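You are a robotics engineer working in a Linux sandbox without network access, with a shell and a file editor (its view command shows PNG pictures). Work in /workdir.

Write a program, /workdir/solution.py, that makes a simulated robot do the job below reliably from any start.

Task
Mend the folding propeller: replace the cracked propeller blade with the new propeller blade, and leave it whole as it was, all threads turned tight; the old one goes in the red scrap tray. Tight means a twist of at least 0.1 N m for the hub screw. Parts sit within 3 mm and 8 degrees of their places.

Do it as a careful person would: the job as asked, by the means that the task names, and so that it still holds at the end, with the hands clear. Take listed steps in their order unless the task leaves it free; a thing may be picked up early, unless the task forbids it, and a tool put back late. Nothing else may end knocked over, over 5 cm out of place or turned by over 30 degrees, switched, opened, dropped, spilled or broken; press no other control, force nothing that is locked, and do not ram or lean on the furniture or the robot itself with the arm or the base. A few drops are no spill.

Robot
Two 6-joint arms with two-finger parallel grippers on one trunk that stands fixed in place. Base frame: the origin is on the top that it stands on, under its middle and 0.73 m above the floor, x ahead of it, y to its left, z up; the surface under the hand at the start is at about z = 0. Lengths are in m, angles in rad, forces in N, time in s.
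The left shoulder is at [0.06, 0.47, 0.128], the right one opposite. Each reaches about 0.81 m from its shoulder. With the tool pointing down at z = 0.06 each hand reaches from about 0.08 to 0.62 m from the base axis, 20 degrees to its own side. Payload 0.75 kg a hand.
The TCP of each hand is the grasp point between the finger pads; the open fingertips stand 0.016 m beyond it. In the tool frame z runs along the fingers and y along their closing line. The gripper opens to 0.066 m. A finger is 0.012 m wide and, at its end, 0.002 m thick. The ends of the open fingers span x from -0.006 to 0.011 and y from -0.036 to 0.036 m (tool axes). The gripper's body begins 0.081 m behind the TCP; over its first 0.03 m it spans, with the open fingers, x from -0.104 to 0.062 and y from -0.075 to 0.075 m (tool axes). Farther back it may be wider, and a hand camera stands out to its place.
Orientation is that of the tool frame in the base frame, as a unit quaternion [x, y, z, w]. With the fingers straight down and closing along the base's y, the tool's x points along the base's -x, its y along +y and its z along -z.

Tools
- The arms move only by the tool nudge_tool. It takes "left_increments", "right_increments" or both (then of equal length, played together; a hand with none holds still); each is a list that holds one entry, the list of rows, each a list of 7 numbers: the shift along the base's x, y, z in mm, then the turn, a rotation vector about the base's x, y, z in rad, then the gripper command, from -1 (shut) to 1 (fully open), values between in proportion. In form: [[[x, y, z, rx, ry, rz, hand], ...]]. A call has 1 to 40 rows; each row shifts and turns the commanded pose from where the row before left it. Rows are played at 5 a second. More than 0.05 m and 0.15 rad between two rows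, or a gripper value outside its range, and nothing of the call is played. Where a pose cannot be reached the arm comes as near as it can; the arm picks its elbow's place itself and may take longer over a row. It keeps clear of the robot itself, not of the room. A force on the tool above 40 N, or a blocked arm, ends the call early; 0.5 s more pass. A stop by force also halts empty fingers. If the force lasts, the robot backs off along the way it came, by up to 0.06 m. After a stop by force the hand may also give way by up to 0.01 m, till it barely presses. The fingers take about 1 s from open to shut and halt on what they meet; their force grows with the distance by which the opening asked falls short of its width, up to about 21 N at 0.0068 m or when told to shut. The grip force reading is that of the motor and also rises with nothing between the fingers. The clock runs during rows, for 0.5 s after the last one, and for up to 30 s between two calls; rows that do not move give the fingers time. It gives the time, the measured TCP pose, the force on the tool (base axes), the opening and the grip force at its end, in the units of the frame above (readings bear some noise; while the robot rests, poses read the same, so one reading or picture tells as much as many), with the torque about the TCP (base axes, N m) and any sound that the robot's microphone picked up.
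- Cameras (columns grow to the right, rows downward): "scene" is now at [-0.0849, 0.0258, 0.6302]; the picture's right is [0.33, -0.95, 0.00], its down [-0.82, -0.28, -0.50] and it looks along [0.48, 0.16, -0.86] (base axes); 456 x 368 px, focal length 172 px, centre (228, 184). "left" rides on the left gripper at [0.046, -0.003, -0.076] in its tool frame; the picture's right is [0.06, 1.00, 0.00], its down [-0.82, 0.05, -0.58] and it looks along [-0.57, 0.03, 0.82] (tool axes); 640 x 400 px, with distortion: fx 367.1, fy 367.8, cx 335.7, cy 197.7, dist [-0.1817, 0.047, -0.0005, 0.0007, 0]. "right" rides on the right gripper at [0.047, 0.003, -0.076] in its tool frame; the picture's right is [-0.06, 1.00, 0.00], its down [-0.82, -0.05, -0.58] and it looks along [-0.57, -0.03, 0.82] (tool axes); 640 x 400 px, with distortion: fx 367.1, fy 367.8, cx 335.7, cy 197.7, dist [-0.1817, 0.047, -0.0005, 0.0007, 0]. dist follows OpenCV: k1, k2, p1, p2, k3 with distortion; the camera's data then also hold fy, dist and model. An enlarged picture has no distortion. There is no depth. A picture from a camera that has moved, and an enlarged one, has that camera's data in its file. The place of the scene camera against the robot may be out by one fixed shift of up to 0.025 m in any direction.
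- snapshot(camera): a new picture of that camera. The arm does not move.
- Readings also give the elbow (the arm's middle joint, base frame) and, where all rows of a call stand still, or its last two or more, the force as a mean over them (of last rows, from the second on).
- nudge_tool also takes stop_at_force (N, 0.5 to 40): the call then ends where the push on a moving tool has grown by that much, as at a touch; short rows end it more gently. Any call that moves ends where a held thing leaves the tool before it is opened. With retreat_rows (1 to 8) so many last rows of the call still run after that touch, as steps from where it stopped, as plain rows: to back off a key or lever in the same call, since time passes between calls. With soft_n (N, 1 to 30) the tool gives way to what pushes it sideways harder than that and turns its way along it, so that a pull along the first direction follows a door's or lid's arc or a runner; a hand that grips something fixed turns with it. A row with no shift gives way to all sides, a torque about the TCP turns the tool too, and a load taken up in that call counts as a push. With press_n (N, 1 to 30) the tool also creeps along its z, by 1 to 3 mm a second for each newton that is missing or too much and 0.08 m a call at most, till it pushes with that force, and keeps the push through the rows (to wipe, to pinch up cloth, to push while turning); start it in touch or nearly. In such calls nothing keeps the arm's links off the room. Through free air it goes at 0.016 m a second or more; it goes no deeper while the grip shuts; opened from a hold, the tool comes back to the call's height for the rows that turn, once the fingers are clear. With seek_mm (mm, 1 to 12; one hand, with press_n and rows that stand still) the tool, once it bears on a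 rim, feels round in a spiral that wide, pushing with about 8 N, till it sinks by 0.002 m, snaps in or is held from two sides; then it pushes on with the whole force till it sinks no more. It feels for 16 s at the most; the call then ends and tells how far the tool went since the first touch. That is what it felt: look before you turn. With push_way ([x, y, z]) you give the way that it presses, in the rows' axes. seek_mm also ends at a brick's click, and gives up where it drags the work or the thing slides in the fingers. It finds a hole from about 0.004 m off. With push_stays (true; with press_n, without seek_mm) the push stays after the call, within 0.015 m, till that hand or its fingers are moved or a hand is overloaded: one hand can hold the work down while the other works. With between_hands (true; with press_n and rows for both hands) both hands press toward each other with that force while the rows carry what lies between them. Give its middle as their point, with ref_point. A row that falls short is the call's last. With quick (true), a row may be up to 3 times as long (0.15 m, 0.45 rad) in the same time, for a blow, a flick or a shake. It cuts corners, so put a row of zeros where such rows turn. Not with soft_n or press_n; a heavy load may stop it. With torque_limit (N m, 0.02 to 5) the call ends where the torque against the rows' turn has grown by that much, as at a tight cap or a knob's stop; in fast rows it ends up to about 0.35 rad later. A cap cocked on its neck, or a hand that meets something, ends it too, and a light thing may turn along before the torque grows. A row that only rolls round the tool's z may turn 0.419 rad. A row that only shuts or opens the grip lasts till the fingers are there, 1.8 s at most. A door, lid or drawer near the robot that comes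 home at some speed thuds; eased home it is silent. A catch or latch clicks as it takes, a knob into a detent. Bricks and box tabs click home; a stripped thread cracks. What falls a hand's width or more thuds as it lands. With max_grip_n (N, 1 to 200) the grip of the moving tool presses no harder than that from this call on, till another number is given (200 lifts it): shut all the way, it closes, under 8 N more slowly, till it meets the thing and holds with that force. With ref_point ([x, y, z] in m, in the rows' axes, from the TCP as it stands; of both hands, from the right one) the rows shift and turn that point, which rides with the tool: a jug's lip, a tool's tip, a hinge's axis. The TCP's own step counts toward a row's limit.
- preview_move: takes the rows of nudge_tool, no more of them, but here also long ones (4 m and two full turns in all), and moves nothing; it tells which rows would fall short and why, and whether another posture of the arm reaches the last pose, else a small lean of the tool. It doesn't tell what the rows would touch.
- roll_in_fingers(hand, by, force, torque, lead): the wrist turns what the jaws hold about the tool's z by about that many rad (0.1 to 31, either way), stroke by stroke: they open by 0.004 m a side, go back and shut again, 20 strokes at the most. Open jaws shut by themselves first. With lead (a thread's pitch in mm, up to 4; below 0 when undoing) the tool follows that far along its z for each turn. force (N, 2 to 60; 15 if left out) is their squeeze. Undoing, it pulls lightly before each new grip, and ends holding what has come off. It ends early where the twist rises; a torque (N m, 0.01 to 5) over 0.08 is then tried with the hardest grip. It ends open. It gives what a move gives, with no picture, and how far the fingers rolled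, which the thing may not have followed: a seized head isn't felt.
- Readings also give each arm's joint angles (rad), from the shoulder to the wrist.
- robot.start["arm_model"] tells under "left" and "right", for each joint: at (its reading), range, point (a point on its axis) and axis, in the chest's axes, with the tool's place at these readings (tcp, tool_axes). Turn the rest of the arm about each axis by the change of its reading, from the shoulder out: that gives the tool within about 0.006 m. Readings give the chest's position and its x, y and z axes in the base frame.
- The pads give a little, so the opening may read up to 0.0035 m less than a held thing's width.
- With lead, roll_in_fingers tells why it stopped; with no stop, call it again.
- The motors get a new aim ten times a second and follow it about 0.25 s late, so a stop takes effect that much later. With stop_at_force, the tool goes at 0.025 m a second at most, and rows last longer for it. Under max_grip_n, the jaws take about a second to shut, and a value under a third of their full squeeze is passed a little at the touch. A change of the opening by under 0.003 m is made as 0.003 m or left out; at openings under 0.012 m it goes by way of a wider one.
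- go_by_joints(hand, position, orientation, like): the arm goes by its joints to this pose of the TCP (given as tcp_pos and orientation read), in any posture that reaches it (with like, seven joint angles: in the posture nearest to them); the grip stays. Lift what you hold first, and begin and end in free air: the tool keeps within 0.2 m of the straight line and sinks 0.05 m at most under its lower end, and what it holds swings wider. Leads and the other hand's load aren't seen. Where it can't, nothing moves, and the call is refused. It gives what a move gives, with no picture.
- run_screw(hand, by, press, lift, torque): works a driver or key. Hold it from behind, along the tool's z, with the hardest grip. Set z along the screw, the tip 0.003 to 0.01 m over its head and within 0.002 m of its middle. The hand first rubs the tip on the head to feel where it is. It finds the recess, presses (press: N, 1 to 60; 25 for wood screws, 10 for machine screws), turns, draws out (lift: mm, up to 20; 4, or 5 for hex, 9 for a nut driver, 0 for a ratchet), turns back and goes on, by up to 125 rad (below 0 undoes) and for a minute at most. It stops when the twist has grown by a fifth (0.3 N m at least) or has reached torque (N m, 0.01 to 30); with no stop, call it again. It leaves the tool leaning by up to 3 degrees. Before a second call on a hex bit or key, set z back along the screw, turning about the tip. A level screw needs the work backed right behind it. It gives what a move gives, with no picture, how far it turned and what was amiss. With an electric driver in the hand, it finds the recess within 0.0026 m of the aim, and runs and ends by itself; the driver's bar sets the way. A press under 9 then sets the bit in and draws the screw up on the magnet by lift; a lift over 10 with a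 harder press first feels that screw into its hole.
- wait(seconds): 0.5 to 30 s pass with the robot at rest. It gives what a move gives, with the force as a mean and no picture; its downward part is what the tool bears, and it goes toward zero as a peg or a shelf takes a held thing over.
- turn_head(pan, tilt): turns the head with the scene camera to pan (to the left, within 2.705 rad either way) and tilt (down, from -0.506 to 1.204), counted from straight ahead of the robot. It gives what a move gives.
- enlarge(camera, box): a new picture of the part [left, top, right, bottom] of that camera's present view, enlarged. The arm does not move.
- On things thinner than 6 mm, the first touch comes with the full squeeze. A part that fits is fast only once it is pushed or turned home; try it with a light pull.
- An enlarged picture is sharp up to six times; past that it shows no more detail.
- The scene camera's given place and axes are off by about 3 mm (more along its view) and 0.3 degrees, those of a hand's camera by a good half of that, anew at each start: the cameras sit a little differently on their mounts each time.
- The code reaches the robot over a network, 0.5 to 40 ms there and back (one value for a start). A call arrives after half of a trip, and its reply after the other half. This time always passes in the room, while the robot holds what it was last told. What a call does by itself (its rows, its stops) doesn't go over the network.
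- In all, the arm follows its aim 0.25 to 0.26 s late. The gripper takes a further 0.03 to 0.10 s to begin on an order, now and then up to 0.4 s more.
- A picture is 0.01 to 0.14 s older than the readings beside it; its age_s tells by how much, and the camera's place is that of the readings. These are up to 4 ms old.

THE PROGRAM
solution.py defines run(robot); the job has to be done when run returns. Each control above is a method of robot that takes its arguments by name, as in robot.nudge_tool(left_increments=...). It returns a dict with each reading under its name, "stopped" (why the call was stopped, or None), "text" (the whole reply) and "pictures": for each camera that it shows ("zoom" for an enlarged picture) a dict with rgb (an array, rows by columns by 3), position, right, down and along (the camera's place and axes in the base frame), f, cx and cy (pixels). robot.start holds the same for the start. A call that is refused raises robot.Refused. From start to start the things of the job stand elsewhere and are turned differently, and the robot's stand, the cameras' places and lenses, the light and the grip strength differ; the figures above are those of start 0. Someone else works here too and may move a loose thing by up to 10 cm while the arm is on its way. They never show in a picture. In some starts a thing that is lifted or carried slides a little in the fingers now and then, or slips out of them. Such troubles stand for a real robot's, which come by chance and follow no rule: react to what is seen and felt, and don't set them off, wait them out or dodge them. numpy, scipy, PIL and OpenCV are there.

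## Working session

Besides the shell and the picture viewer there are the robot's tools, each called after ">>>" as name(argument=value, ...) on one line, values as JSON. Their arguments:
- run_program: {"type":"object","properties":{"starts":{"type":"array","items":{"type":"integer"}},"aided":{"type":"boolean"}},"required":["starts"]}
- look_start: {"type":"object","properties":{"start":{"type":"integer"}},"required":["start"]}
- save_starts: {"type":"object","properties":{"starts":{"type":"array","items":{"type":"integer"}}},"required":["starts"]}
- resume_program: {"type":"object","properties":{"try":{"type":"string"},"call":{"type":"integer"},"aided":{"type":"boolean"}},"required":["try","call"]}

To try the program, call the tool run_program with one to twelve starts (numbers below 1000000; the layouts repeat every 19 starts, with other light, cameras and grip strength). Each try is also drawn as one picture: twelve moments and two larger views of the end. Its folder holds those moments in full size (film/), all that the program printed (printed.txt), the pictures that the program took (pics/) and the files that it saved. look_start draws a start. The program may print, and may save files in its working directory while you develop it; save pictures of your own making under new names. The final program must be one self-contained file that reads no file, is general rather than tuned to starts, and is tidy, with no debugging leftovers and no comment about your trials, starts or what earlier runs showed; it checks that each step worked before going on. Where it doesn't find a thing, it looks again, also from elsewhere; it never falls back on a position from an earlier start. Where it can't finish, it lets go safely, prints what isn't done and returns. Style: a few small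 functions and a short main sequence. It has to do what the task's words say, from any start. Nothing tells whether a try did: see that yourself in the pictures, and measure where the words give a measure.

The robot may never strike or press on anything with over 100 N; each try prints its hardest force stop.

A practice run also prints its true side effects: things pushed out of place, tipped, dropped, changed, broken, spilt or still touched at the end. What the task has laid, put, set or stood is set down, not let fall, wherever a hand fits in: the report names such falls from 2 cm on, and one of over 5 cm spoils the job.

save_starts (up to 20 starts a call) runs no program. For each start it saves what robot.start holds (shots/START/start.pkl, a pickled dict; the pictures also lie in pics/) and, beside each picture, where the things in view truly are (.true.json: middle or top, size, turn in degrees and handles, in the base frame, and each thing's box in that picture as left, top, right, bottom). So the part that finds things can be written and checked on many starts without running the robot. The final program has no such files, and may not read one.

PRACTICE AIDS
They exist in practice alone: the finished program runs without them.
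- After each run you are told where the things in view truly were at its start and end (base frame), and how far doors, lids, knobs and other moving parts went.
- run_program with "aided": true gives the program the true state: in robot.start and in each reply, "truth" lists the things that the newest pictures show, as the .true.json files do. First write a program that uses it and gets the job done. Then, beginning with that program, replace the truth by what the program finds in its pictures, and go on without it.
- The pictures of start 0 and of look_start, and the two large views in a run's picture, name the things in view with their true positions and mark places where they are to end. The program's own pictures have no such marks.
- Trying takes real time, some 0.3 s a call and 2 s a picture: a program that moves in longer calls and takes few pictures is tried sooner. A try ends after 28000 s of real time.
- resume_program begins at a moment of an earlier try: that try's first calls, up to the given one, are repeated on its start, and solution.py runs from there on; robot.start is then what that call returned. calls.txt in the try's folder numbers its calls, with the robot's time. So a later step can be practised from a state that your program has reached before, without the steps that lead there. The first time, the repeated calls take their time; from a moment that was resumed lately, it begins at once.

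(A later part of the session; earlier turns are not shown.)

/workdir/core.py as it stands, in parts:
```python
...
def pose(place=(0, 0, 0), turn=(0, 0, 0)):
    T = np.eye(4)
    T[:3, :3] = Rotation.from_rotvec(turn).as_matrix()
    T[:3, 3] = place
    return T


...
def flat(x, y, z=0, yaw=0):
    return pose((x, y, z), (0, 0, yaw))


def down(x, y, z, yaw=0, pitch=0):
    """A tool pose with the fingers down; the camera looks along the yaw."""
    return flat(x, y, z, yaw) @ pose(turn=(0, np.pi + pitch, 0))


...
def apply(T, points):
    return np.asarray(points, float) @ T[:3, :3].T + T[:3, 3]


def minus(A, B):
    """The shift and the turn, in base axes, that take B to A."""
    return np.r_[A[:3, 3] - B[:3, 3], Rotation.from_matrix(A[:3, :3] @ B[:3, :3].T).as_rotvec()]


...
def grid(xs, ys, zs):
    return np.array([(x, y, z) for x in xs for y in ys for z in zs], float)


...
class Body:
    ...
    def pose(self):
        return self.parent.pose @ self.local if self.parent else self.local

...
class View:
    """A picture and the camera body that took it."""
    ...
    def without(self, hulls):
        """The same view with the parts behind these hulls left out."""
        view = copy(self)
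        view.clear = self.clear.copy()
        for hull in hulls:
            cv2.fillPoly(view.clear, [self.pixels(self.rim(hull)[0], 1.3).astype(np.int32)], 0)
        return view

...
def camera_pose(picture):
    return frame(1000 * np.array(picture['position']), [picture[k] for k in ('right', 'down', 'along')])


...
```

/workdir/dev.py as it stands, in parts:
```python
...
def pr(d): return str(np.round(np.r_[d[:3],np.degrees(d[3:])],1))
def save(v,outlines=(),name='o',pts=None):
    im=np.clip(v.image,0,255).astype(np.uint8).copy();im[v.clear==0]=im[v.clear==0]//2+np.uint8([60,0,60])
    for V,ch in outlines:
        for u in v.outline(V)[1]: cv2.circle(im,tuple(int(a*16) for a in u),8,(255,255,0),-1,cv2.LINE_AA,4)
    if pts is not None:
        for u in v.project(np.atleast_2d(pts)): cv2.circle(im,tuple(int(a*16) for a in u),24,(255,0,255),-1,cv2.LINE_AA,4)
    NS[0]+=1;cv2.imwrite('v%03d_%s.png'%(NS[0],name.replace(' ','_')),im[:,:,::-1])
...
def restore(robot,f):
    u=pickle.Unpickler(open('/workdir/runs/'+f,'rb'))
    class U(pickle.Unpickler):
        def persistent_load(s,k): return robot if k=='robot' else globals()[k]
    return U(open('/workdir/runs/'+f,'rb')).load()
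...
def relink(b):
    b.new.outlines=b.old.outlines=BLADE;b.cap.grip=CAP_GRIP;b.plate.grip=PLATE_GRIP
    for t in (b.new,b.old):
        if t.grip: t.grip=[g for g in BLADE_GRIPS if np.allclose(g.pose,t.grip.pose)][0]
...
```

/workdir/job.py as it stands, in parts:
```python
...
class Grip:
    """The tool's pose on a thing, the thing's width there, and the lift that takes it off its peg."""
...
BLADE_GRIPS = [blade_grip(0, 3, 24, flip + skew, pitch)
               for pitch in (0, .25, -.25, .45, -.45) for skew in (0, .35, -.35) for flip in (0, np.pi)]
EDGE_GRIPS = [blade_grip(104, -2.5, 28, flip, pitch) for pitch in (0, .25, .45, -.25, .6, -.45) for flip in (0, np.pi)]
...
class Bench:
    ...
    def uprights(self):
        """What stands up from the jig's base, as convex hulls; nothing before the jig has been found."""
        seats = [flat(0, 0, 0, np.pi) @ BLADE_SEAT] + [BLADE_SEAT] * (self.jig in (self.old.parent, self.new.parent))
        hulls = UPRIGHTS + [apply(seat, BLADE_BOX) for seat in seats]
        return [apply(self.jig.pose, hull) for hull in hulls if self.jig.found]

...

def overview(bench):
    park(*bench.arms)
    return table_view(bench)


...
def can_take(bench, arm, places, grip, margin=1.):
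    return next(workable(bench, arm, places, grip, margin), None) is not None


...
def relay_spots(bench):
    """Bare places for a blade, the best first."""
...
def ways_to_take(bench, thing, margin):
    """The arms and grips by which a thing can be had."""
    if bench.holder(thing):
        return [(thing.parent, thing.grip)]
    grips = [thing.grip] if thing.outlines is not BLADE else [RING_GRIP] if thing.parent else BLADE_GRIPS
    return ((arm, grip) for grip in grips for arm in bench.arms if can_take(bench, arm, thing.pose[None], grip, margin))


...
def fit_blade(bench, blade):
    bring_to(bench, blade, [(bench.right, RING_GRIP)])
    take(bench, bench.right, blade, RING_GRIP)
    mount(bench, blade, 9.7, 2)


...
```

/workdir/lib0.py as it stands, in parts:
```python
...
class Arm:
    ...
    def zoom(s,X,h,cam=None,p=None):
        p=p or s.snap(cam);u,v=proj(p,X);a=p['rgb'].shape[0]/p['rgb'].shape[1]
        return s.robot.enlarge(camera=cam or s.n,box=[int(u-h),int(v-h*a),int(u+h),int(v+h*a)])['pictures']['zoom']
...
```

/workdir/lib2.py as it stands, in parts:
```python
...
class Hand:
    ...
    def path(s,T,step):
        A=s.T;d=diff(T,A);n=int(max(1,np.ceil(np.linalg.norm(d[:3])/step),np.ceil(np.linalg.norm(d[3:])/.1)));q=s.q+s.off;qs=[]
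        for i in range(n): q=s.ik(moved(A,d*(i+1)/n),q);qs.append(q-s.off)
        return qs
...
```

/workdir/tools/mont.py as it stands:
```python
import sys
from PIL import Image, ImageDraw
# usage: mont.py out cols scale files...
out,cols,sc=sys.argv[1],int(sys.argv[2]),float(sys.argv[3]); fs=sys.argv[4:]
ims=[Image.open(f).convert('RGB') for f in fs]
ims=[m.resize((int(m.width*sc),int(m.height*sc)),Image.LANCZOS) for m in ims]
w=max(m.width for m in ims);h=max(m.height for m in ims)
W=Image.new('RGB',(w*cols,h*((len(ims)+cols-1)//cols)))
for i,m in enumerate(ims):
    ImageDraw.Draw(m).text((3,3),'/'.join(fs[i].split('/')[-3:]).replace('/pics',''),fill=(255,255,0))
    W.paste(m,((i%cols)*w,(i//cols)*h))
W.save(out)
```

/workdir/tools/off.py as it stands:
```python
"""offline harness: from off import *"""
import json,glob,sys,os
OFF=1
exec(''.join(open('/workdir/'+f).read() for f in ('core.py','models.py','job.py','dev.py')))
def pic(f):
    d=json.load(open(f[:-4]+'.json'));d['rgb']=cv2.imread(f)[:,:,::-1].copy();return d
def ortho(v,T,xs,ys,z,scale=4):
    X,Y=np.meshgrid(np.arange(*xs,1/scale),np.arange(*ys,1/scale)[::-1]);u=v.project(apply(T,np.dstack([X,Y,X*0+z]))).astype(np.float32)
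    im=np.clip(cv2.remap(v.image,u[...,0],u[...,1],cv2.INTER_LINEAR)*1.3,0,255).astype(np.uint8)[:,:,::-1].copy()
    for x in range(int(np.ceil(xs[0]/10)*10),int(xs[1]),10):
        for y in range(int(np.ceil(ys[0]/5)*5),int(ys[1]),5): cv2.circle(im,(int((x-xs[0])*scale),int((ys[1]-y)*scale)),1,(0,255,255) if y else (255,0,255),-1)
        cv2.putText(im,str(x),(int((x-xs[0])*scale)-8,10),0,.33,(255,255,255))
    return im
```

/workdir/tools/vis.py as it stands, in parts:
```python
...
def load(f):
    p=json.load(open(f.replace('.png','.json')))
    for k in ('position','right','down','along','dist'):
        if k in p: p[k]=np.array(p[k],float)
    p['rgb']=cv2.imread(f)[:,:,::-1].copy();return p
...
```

```bash
cd /workdir && awk '/fit103 /,0' runs/098_start73/log.txt | grep -v agree | tr -s ' ' | cut -c1-210 | head -50; python3 tools/mont.py /tmp/m.png 2 1.0 runs/098_start73/v055_*.png runs/098_start73/v056_*.png runs/098_start73/v057_*.png runs/098_start73/v058_*.png
```

```text
 fit103 new blade False 0 105 rel [ 0. 0. 0. -0. -0. -0.] at [355. -58.6 74. -0.2 0. -89.5]
 fit104 propeller jig False 0 3 rel [0. 0. 0. 0. 0. 0.] at [361.7 -45.3 0.2 -0.2 -0.1 -0.2]
 fit105 new blade True 26 82 rel [ 0. 0.1 -0. 0. -0. -0. ] at [355.1 -58.6 74. -0.2 0. -89.5]
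 fit106 propeller jig True 50 256 rel [-1.3 2.4 1.1 -0.3 -0.1 -0.2] at [361.5 -45.7 0.2 -0.2 -0.1 -0.2]
in [-7.2 7.3 10. 1.2 -0.2 1.1] [-9.5, -20.3, 1.4] [(339, -140, 77, -96, 1), (424, 46, 9, -91, 0)]
carry new blade right [-0. 0. 19. 0. 0. 0.] to [ 236. 0. 0. -0. -0. -135.]
 !! right t865.3 stopped in row 28 (right hand): the held thing left the tool; the commanded pose is now the measured one thud
Trying again: the right arm was held up on its way: stopped in row 28 (right hand): the held thing left the tool; the commanded pose is now the measured one
 TRUTH ('cracked', [(424, 46, 9, -91, 0)]) ('blade', [(355, 46, 67, 90, 0), (120, -51, 5, -176, 0), (424, 46, 9, -91, 0)]) ('hub plate', [(453, -186, 15, -65, 0)]) ('hub screw', []) ('spinner', [(415, -347, 18,
locate new blade 0.97 [ 201.4 -39.9 0. -0. -0. -176. ]
 fit108 new blade True 79 94 rel [ 0.6 -1.1 0.8 -0. -0.1 -0.2] at [ 202.7 -40.5 -0. -0. -0. -175.8]
 fit109 new blade True 93 114 rel [-4.7 3.3 0.7 -0.1 -0. -0.5] at [ 200.2 -37.8 0. -0. -0. -175.5]
 fit110 new blade True 94 142 rel [ 3.1 -0.1 -0.7 -0.1 -0.1 0.1] at [ 201. -40.7 0.1 -0. -0. -175.6]
 fit111 new blade True 85 179 rel [ 1.4 -0. -0.2 0. -0.3 0.3] at [ 201.1 -42.2 0.1 -0. -0. -176.1]
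at r t890 [-1.4 -0.2 -0.3 -0.1 0. 0.1] F [-1.2 -3.7 -3.6] gap 35.8 
shut r t891 [-1.4 -0.2 -0.3 -0.1 0. 0.1] F [1.8 7.2 0. ] gap 23.7 
up r t894 [-1.5 1.3 3.5 0.6 -0.2 0.2] F [ 0.1 -0.4 0. ] gap 23.7 
 fit112 new blade True 49 145 rel [-0.1 -0.3 0.3 4.9 1. -1.8] at [360.2 -63.6 95.2 4.1 3.8 -88. ]
 fit113 new blade True 77 158 rel [-0. -0. -0. 0.1 -0. 0. ] at [360.2 -63.6 95.2 4.2 3.9 -88. ]
in hand new blade [-0.2 0.1 0.1 0.1 -5.1 -2. ] gap 23.5 [(355, 46, 67, 90, 0), (359, -140, 88, -87, 10), (424, 46, 9, -91, 0)]
 fit114 new blade False 7 142 rel [ 0. -0. 0. 0. 0. 0.] at [359.4 -63. 95.2 4.2 3.9 -87.9]
 fit115 propeller jig True 16 17 rel [ 0.5 -3.8 -0.1 0.5 0.1 -0. ] at [361.2 -46. 0.2 -0.2 -0.1 -0.2]
 fit116 new blade True 50 76 rel [ 0. 0. -0. 0.1 -0. 0. ] at [358.8 -65.3 97.4 3.9 3.7 -88. ]
 fit117 propeller jig False 17 236 rel [-0. 0. 0. 0. 0. -0.] at [361.2 -46. 0.2 -0.2 -0.1 -0.2]
 fit118 new blade False 1 142 rel [ 0. 0. 0. -0. -0. -0.] at [360.6 -60.5 87.1 1.1 -0.1 -90.4]
 fit119 propeller jig False 1 21 rel [0. 0. 0. 0. 0. 0.] at [361.2 -46. 0.2 -0.2 -0.1 -0.2]
 fit120 new blade False 8 95 rel [-0. 0. -0. 0. 0. -0.] at [360.3 -60.9 86.5 1. -0.1 -90.4]
 fit121 propeller jig True 125 241 rel [-1.1 4.5 -0.4 -0.2 -0.1 -0.2] at [361. -46.1 0.2 -0.2 -0.1 -0.3]
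in [-3.7 -3.6 -2.6 -0.8 0.8 0.4] [-5.3, -9.2, -3.0] [(359, -150, 78, -84, 8), (424, 46, 9, -91, 0)]
seated [-3.9 -3.9 -2.2 -0.8 0.8 0.4] [5.8, 8.2, 6.6] [(359, -150, 78, -84, 8), (424, 46, 9, -91, 0)]
 fit122 new blade False 10 154 rel [ 0. -0. -0. 0. 0. 0.] at [360.8 -63.9 62.2 -0. -0.3 -90.3]
Trying again: the new blade does not sit on the hub
 TRUTH ('cracked', [(424, 46, 9, -91, 0)]) ('blade', [(355, 46, 67, 90, 0), (347, -151, 67, -82, 0), (424, 46, 9, -91, 0)]) ('hub plate', [(453, -186, 15, -65, 0)]) ('hub screw', []) ('spinner', [(415, -347, 18
 fit123 new blade False 24 134 rel [-0. 0. 0.1 -0. -0. 0.1] at [360.8 -64. 62.2 -0. -0.3 -90.3]
locate new blade 0.27 [548.8 184. 0. 0. 0. 92.7]
locate new blade 0.21 [552.8 -12. 0. 0. 0. -89.8]
locate new blade 0.37 [ 672.8 262. 0. -0. -0. -101.8]
locate new blade 0.20 [ -9.2 44. 0. 0. 0. 142.9]
locate new blade 0.27 [548.8 184. 0. 0. 0. 92.7]
Stopped, as the new blade was not found. Not done: set the new blade on its pin; put the hub plate back; turn the screws tight; push the spinner cap on
===== end 969.1
 TRUTH ('cracked', [(424, 46, 9, -91, 0)]) ('blade', [(355, 46, 67, 90, 0), (347, -151, 67, -82, 0), (424, 46, 9, -91, 0)]) ('hub plate', [(453, -186, 15, -65, 0)]) ('hub screw', []) ('spinner', [(415, -347, 18
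```

View /tmp/m.png

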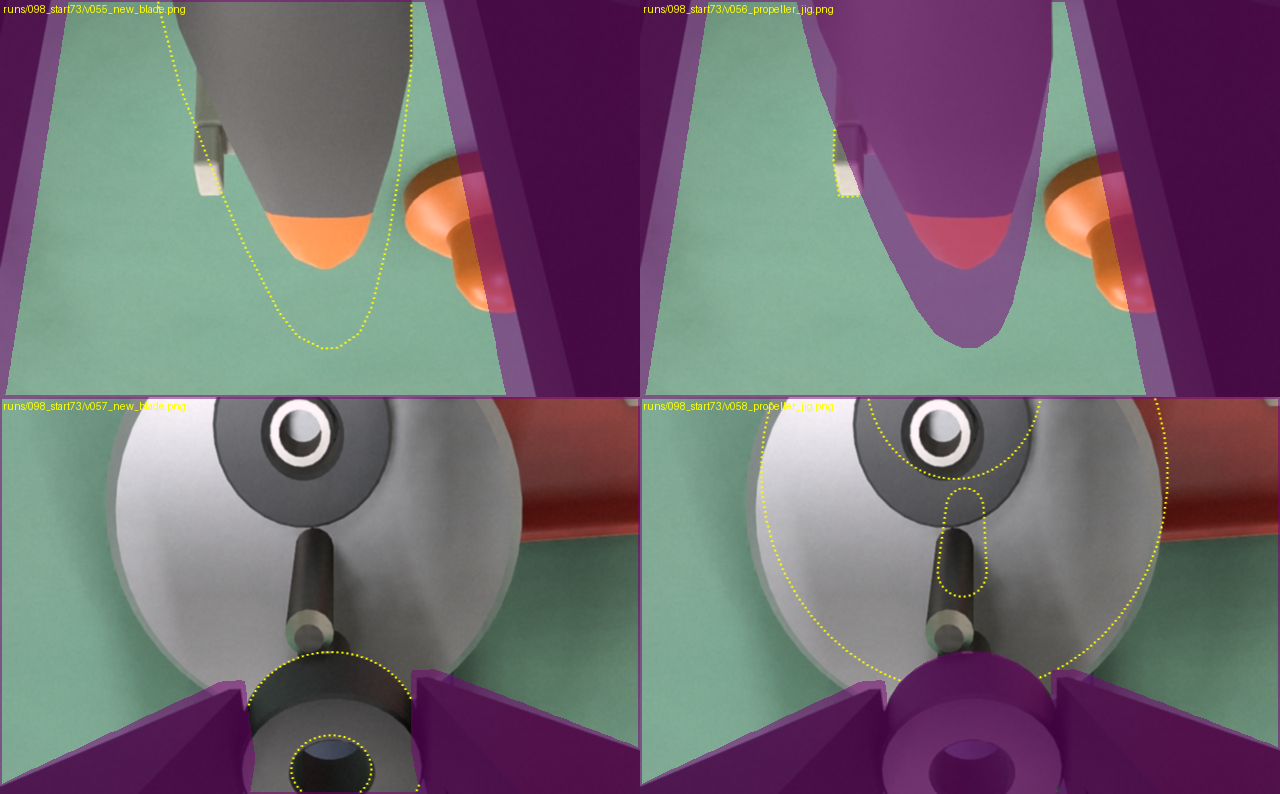

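```bash
cd /workdir && for d in runs/098_start{58,60,61,62,63,64,68,70,71,74} runs/094_start{40,47,49,50,51,53,54,56}; do echo -n "${d:14} "; awk '/===== fit_blade/,/===== fit_plate/' $d/log.txt | tac | awk '/in hand/{print;exit}{print}' | tac | tr -s ' ' | awk '/in hand/{printf "[%s] ", $0; next} /^ fit/{printf "%s%s/%s ", substr($4,1,1), $5,$6} /^in /{printf "| "}' | sed 's/in hand new blade//; s/gap.*)\]\]//' ; echo; done | cut -c1-190
```

```text
58 [ [ 0.5 0.1 -0.2 -0.2 -0.3 -1.8]  T107/162 T19/21 T77/96 T218/236 T109/163 T27/44 T81/113 T208/212 | T107/168 
60 [ [ 0.9 0.1 -1.7 -0.2 -0.3 -0.8]  T105/165 T9/12 T68/93 T204/231 T101/163 T31/50 T85/108 T203/215 | T108/171 
61 [ [-0.1 0.2 2.5 -0.2 0. -0.7]  T80/165 F0/0 T81/111 T194/220 T107/163 T31/41 T70/116 T198/202 | T95/170 
62 [ [ 0.1 0.2 -1. -0.3 1. -2.1]  T93/162 T34/53 T77/114 T183/194 T97/163 T32/46 T76/113 T177/195 | T98/163 T23/42 T78/113 T185/195 | T117/169 
63 [ [-1. 0.1 -1.2 0.1 -0.1 -0.7]  T100/163 F2/2 T69/92 T203/235 T104/163 T33/46 T75/109 T205/213 | T100/168 
64 [ [-0.5 0.1 -0.2 -0.1 -0.4 -1.6]  T103/163 T16/16 T72/95 T182/232 T109/163 T30/50 T82/109 T168/205 | T104/170 
68 [ [-0.6 -0. -0.4 0.2 -0.3 -0.1]  T102/164 F2/2 T74/88 T182/238 T107/162 T28/51 T87/109 T160/213 | T117/169 
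70 [ [ 0.9 0. -0.5 0. -0.3 -0.2]  T101/164 F7/13 T87/101 T193/225 T99/162 T25/36 T91/117 T156/211 | T112/170 
71 [ [-0.1 0.1 -0.7 -0. -0. -1.9]  T104/163 F1/2 T88/112 T176/207 T109/163 T24/45 T86/111 T171/191 | T115/170 
74 [ [ 0.3 0.1 -2.5 -0.1 1.8 -1.4]  T93/160 T26/45 T86/114 T202/212 T103/161 T26/47 T79/113 T200/206 | T107/161 T26/46 T81/113 T197/209 | T104/170 
40 [ [-0.1 0.1 -1.5 -0.2 -0. -1.8]  T98/162 T17/18 T79/99 T193/228 T103/163 T18/48 T76/111 T183/206 | T49/161 F4/23 T73/116 T197/215 | T99/170 
47 [ [-0.5 0. 1.1 0. 0. -1.1]  T101/165 T10/16 T72/86 T202/246 T92/163 T39/48 T84/111 T205/227 | T112/170 
49 [ [ 0. 0.1 -1.7 -0.5 -0.1 -1.1]  T104/166 T8/8 T80/93 T193/236 T107/165 T34/44 T89/112 T186/214 | T127/172 
50 [ [-0.5 0. 0.6 -0. 0.2 -1.1]  T103/166 T14/14 T72/96 T200/236 T99/164 T37/54 T76/112 T190/212 | T94/161 T25/36 T86/118 T193/219 | T99/170 
51 [ [-2.1 0.1 -1.4 -0.1 -0.5 -1.1]  T98/163 F1/1 T79/90 T186/224 T113/162 T30/47 T80/109 T199/214 | T99/162 T22/32 T69/101 T200/225 | T49/161 T13/37 T60/111 T203/221 | T108/171 
53 [ [-1.2 0.1 -0.3 -0.1 -0.4 -1.5]  T103/167 F6/10 T71/102 T195/217 T108/166 T28/43 T80/114 T195/203 | T107/170 
54 [ [ 0. 0.1 0.9 -0.2 -0.1 -0.9]  T102/164 F4/6 T72/102 T164/223 T103/164 T32/44 T87/116 T168/207 | T113/168 
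56 [ [-0.8 0.1 -0.9 -0.1 0. -0.5]  T104/163 F3/9 T62/94 T205/230 T102/163 T35/46 T74/112 T210/215 | T99/170 
```

```bash
cd /workdir/tools && cat > /tmp/t.py <<'E'
import sys;sys.path.insert(0,'/workdir/tools')
from off import *
import off
G=off.__dict__;P=builtins.print;LOUD[0]=0
b=restore(None,'098_start57/fit_blade.pkl');relink(b)
z=[f for f in sorted(glob.glob('/workdir/runs/098_start57/pics/*zoom.png')) if json.load(open(f[:-4]+'.json'))['position'][2]>.45]
v=View(pic(z[-1]),b.head.eye,b.head.gains).without(b.uprights());G['overview']=lambda b:v
P(pr(minus(b.new.pose,np.eye(4))),[np.degrees(a.offset).round(1) for a in b.arms],[a.limits[0] for a in b.arms])
for m in (1,.5,0): P(m,[(a.side,BLADE_GRIPS.index(g)) for a,g in ways_to_take(b,b.new,m)])
s=relay_spots(b);P(len(s))
P([(a.side,i) for i,g in enumerate(EDGE_GRIPS) for a in b.arms if can_take(b,a,b.new.pose[None],g)])
save(v,name='dbg',pts=s[:,:3,3]);import shutil;shutil.move('v001_dbg.png','/tmp/m.png')
E
python3 /tmp/t.py
```

```text
[ 84.3 163.2   0.    0.   -0.  -66.1] [array([ 0.4, -0.4,  0.4,  1.7, -0.7,  0.3]), array([-1.5, -0. ,  0.1,  2. ,  3.6,  0.4])] [array([-3.054,  1.344]), array([-3.054,  1.346])]
1 []
0.5 []
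0 []
2567
[]
```

View /tmp/m.png

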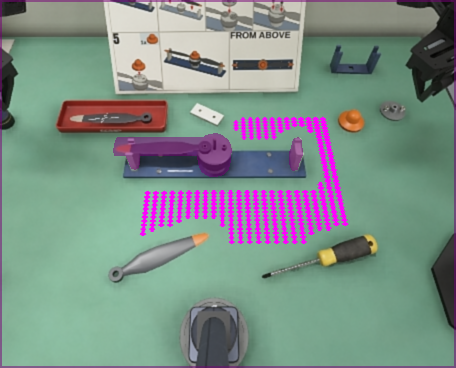

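```bash
cd /workdir/tools && nproc && cat > cover.py <<'E'
from off import *
import off,multiprocessing as mp
L=pickle.load(open('/workdir/layouts.pkl','rb'));G=off.__dict__;P=builtins.print
b=restore(None,'098_start57/fit_blade.pkl');relink(b)
def rg(yaw,pitch,roll=0,x=0,h=3): return Grip(down(x,0,h+6*abs(np.sin(pitch)),yaw,pitch)@pose(turn=(roll,0,0))@pose((0,0,-16)),24)
F=(0,np.pi)
sets=dict(now=BLADE_GRIPS,wide=[rg(f+s,p) for p in(.45,-.45,.6,-.6) for s in(.55,-.55,0,.35,-.35) for f in F],
 roll=[rg(f+s,p,r) for r in(.25,-.25) for p in(0,.45,-.45) for s in(0,.35,-.35) for f in F],edge=EDGE_GRIPS)
def one(a):
    s,k,d=a;l=L[s];rng=np.random.default_rng(k*19+s)
    for arm in b.arms: arm.error[:]=0;arm.error[:6]=rng.normal(size=6)*[.015,.012,.012,.03,.04,.03]
    hub=np.array(l.get('hub',(.255,-.05)))*1e3;b.jig.local=flat(*hub)
    for _ in range(100):
        t=rng.uniform(0,6.3);T=flat(*(np.array(l['new'][:2])*1e3+rng.normal(size=2)*5+rng.uniform(.4,1)*d*np.array([np.cos(t),np.sin(t)])),0,np.radians(l['new'][2]))@pose((-78,0,0))
        ax=apply(T,grid(np.r_[0:169:21],[0],[0]))
        if not d or norm(ax[:,:2],axis=1).min()>70 and not np.any((abs(ax[:,0]-hub[0])<45)&(abs(ax[:,1]-hub[1])<195)): break
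    return [any(can_take(b,arm,T[None],g) for g in gs for arm in b.arms) for gs in sets.values()]
if __name__=='__main__':
  with mp.Pool() as p:
    for d in (0,100):
      tot=[]
      for s in range(19):
        r=np.array(p.map(one,[(s,k,d) for k in range(16)]));n,w,ro,e=r.T
        row=[n.sum(),(n|e).sum(),(n|w).sum(),(n|w|e).sum(),(n|w|ro).sum(),r.any(1).sum()];tot.append(row)
        if row[0]<16: P(d,s,*row)
      P('total now,+edge,+wide,+wide+edge,+wide+roll,all',np.sum(tot,0),'of',19*16)
E
OMP_NUM_THREADS=1 timeout 550 python3 cover.py
```

```text
2
0 0 13 16 16 16 16 16
0 5 0 16 0 16 0 16
0 9 14 14 16 16 16 16
0 15 11 12 16 16 16 16
total now,+edge,+wide,+wide+edge,+wide+roll,all [278 298 288 304 288 304] of 304
100 0 9 10 12 13 14 15
100 3 15 15 16 16 16 16
100 4 10 16 16 16 16 16
100 5 2 13 6 13 6 13
100 8 14 16 16 16 16 16
100 9 8 11 11 14 14 15
100 11 15 16 16 16 16 16
100 14 14 16 16 16 16 16
100 15 8 9 12 12 15 15
100 17 15 15 16 16 16 16
total now,+edge,+wide,+wide+edge,+wide+roll,all [254 281 281 292 289 298] of 304
```

```bash
cd /workdir && ls && wc -l core.py models.py job.py dev.py
```

```text
core.py
core_v1.py
core_v3.py
core_v4.py
dev.py
drv.py
e.py
e_drop.py
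e_drv.py
e_fing.py
e_full.py
e_plate.py
fin
job.py
job_v1.py
job_v2.py
job_v3.py
job_v4.py
layouts.pkl
lg
lib0.py
lib1.py
lib2.py
mk
models.py
models_v3.py
models_v4.py
pics
runs
shots
solution.py
start0
t1.py
t2.py
t3.py
tools
  622 core.py
   53 models.py
  784 job.py
  101 dev.py
 1560 total
```

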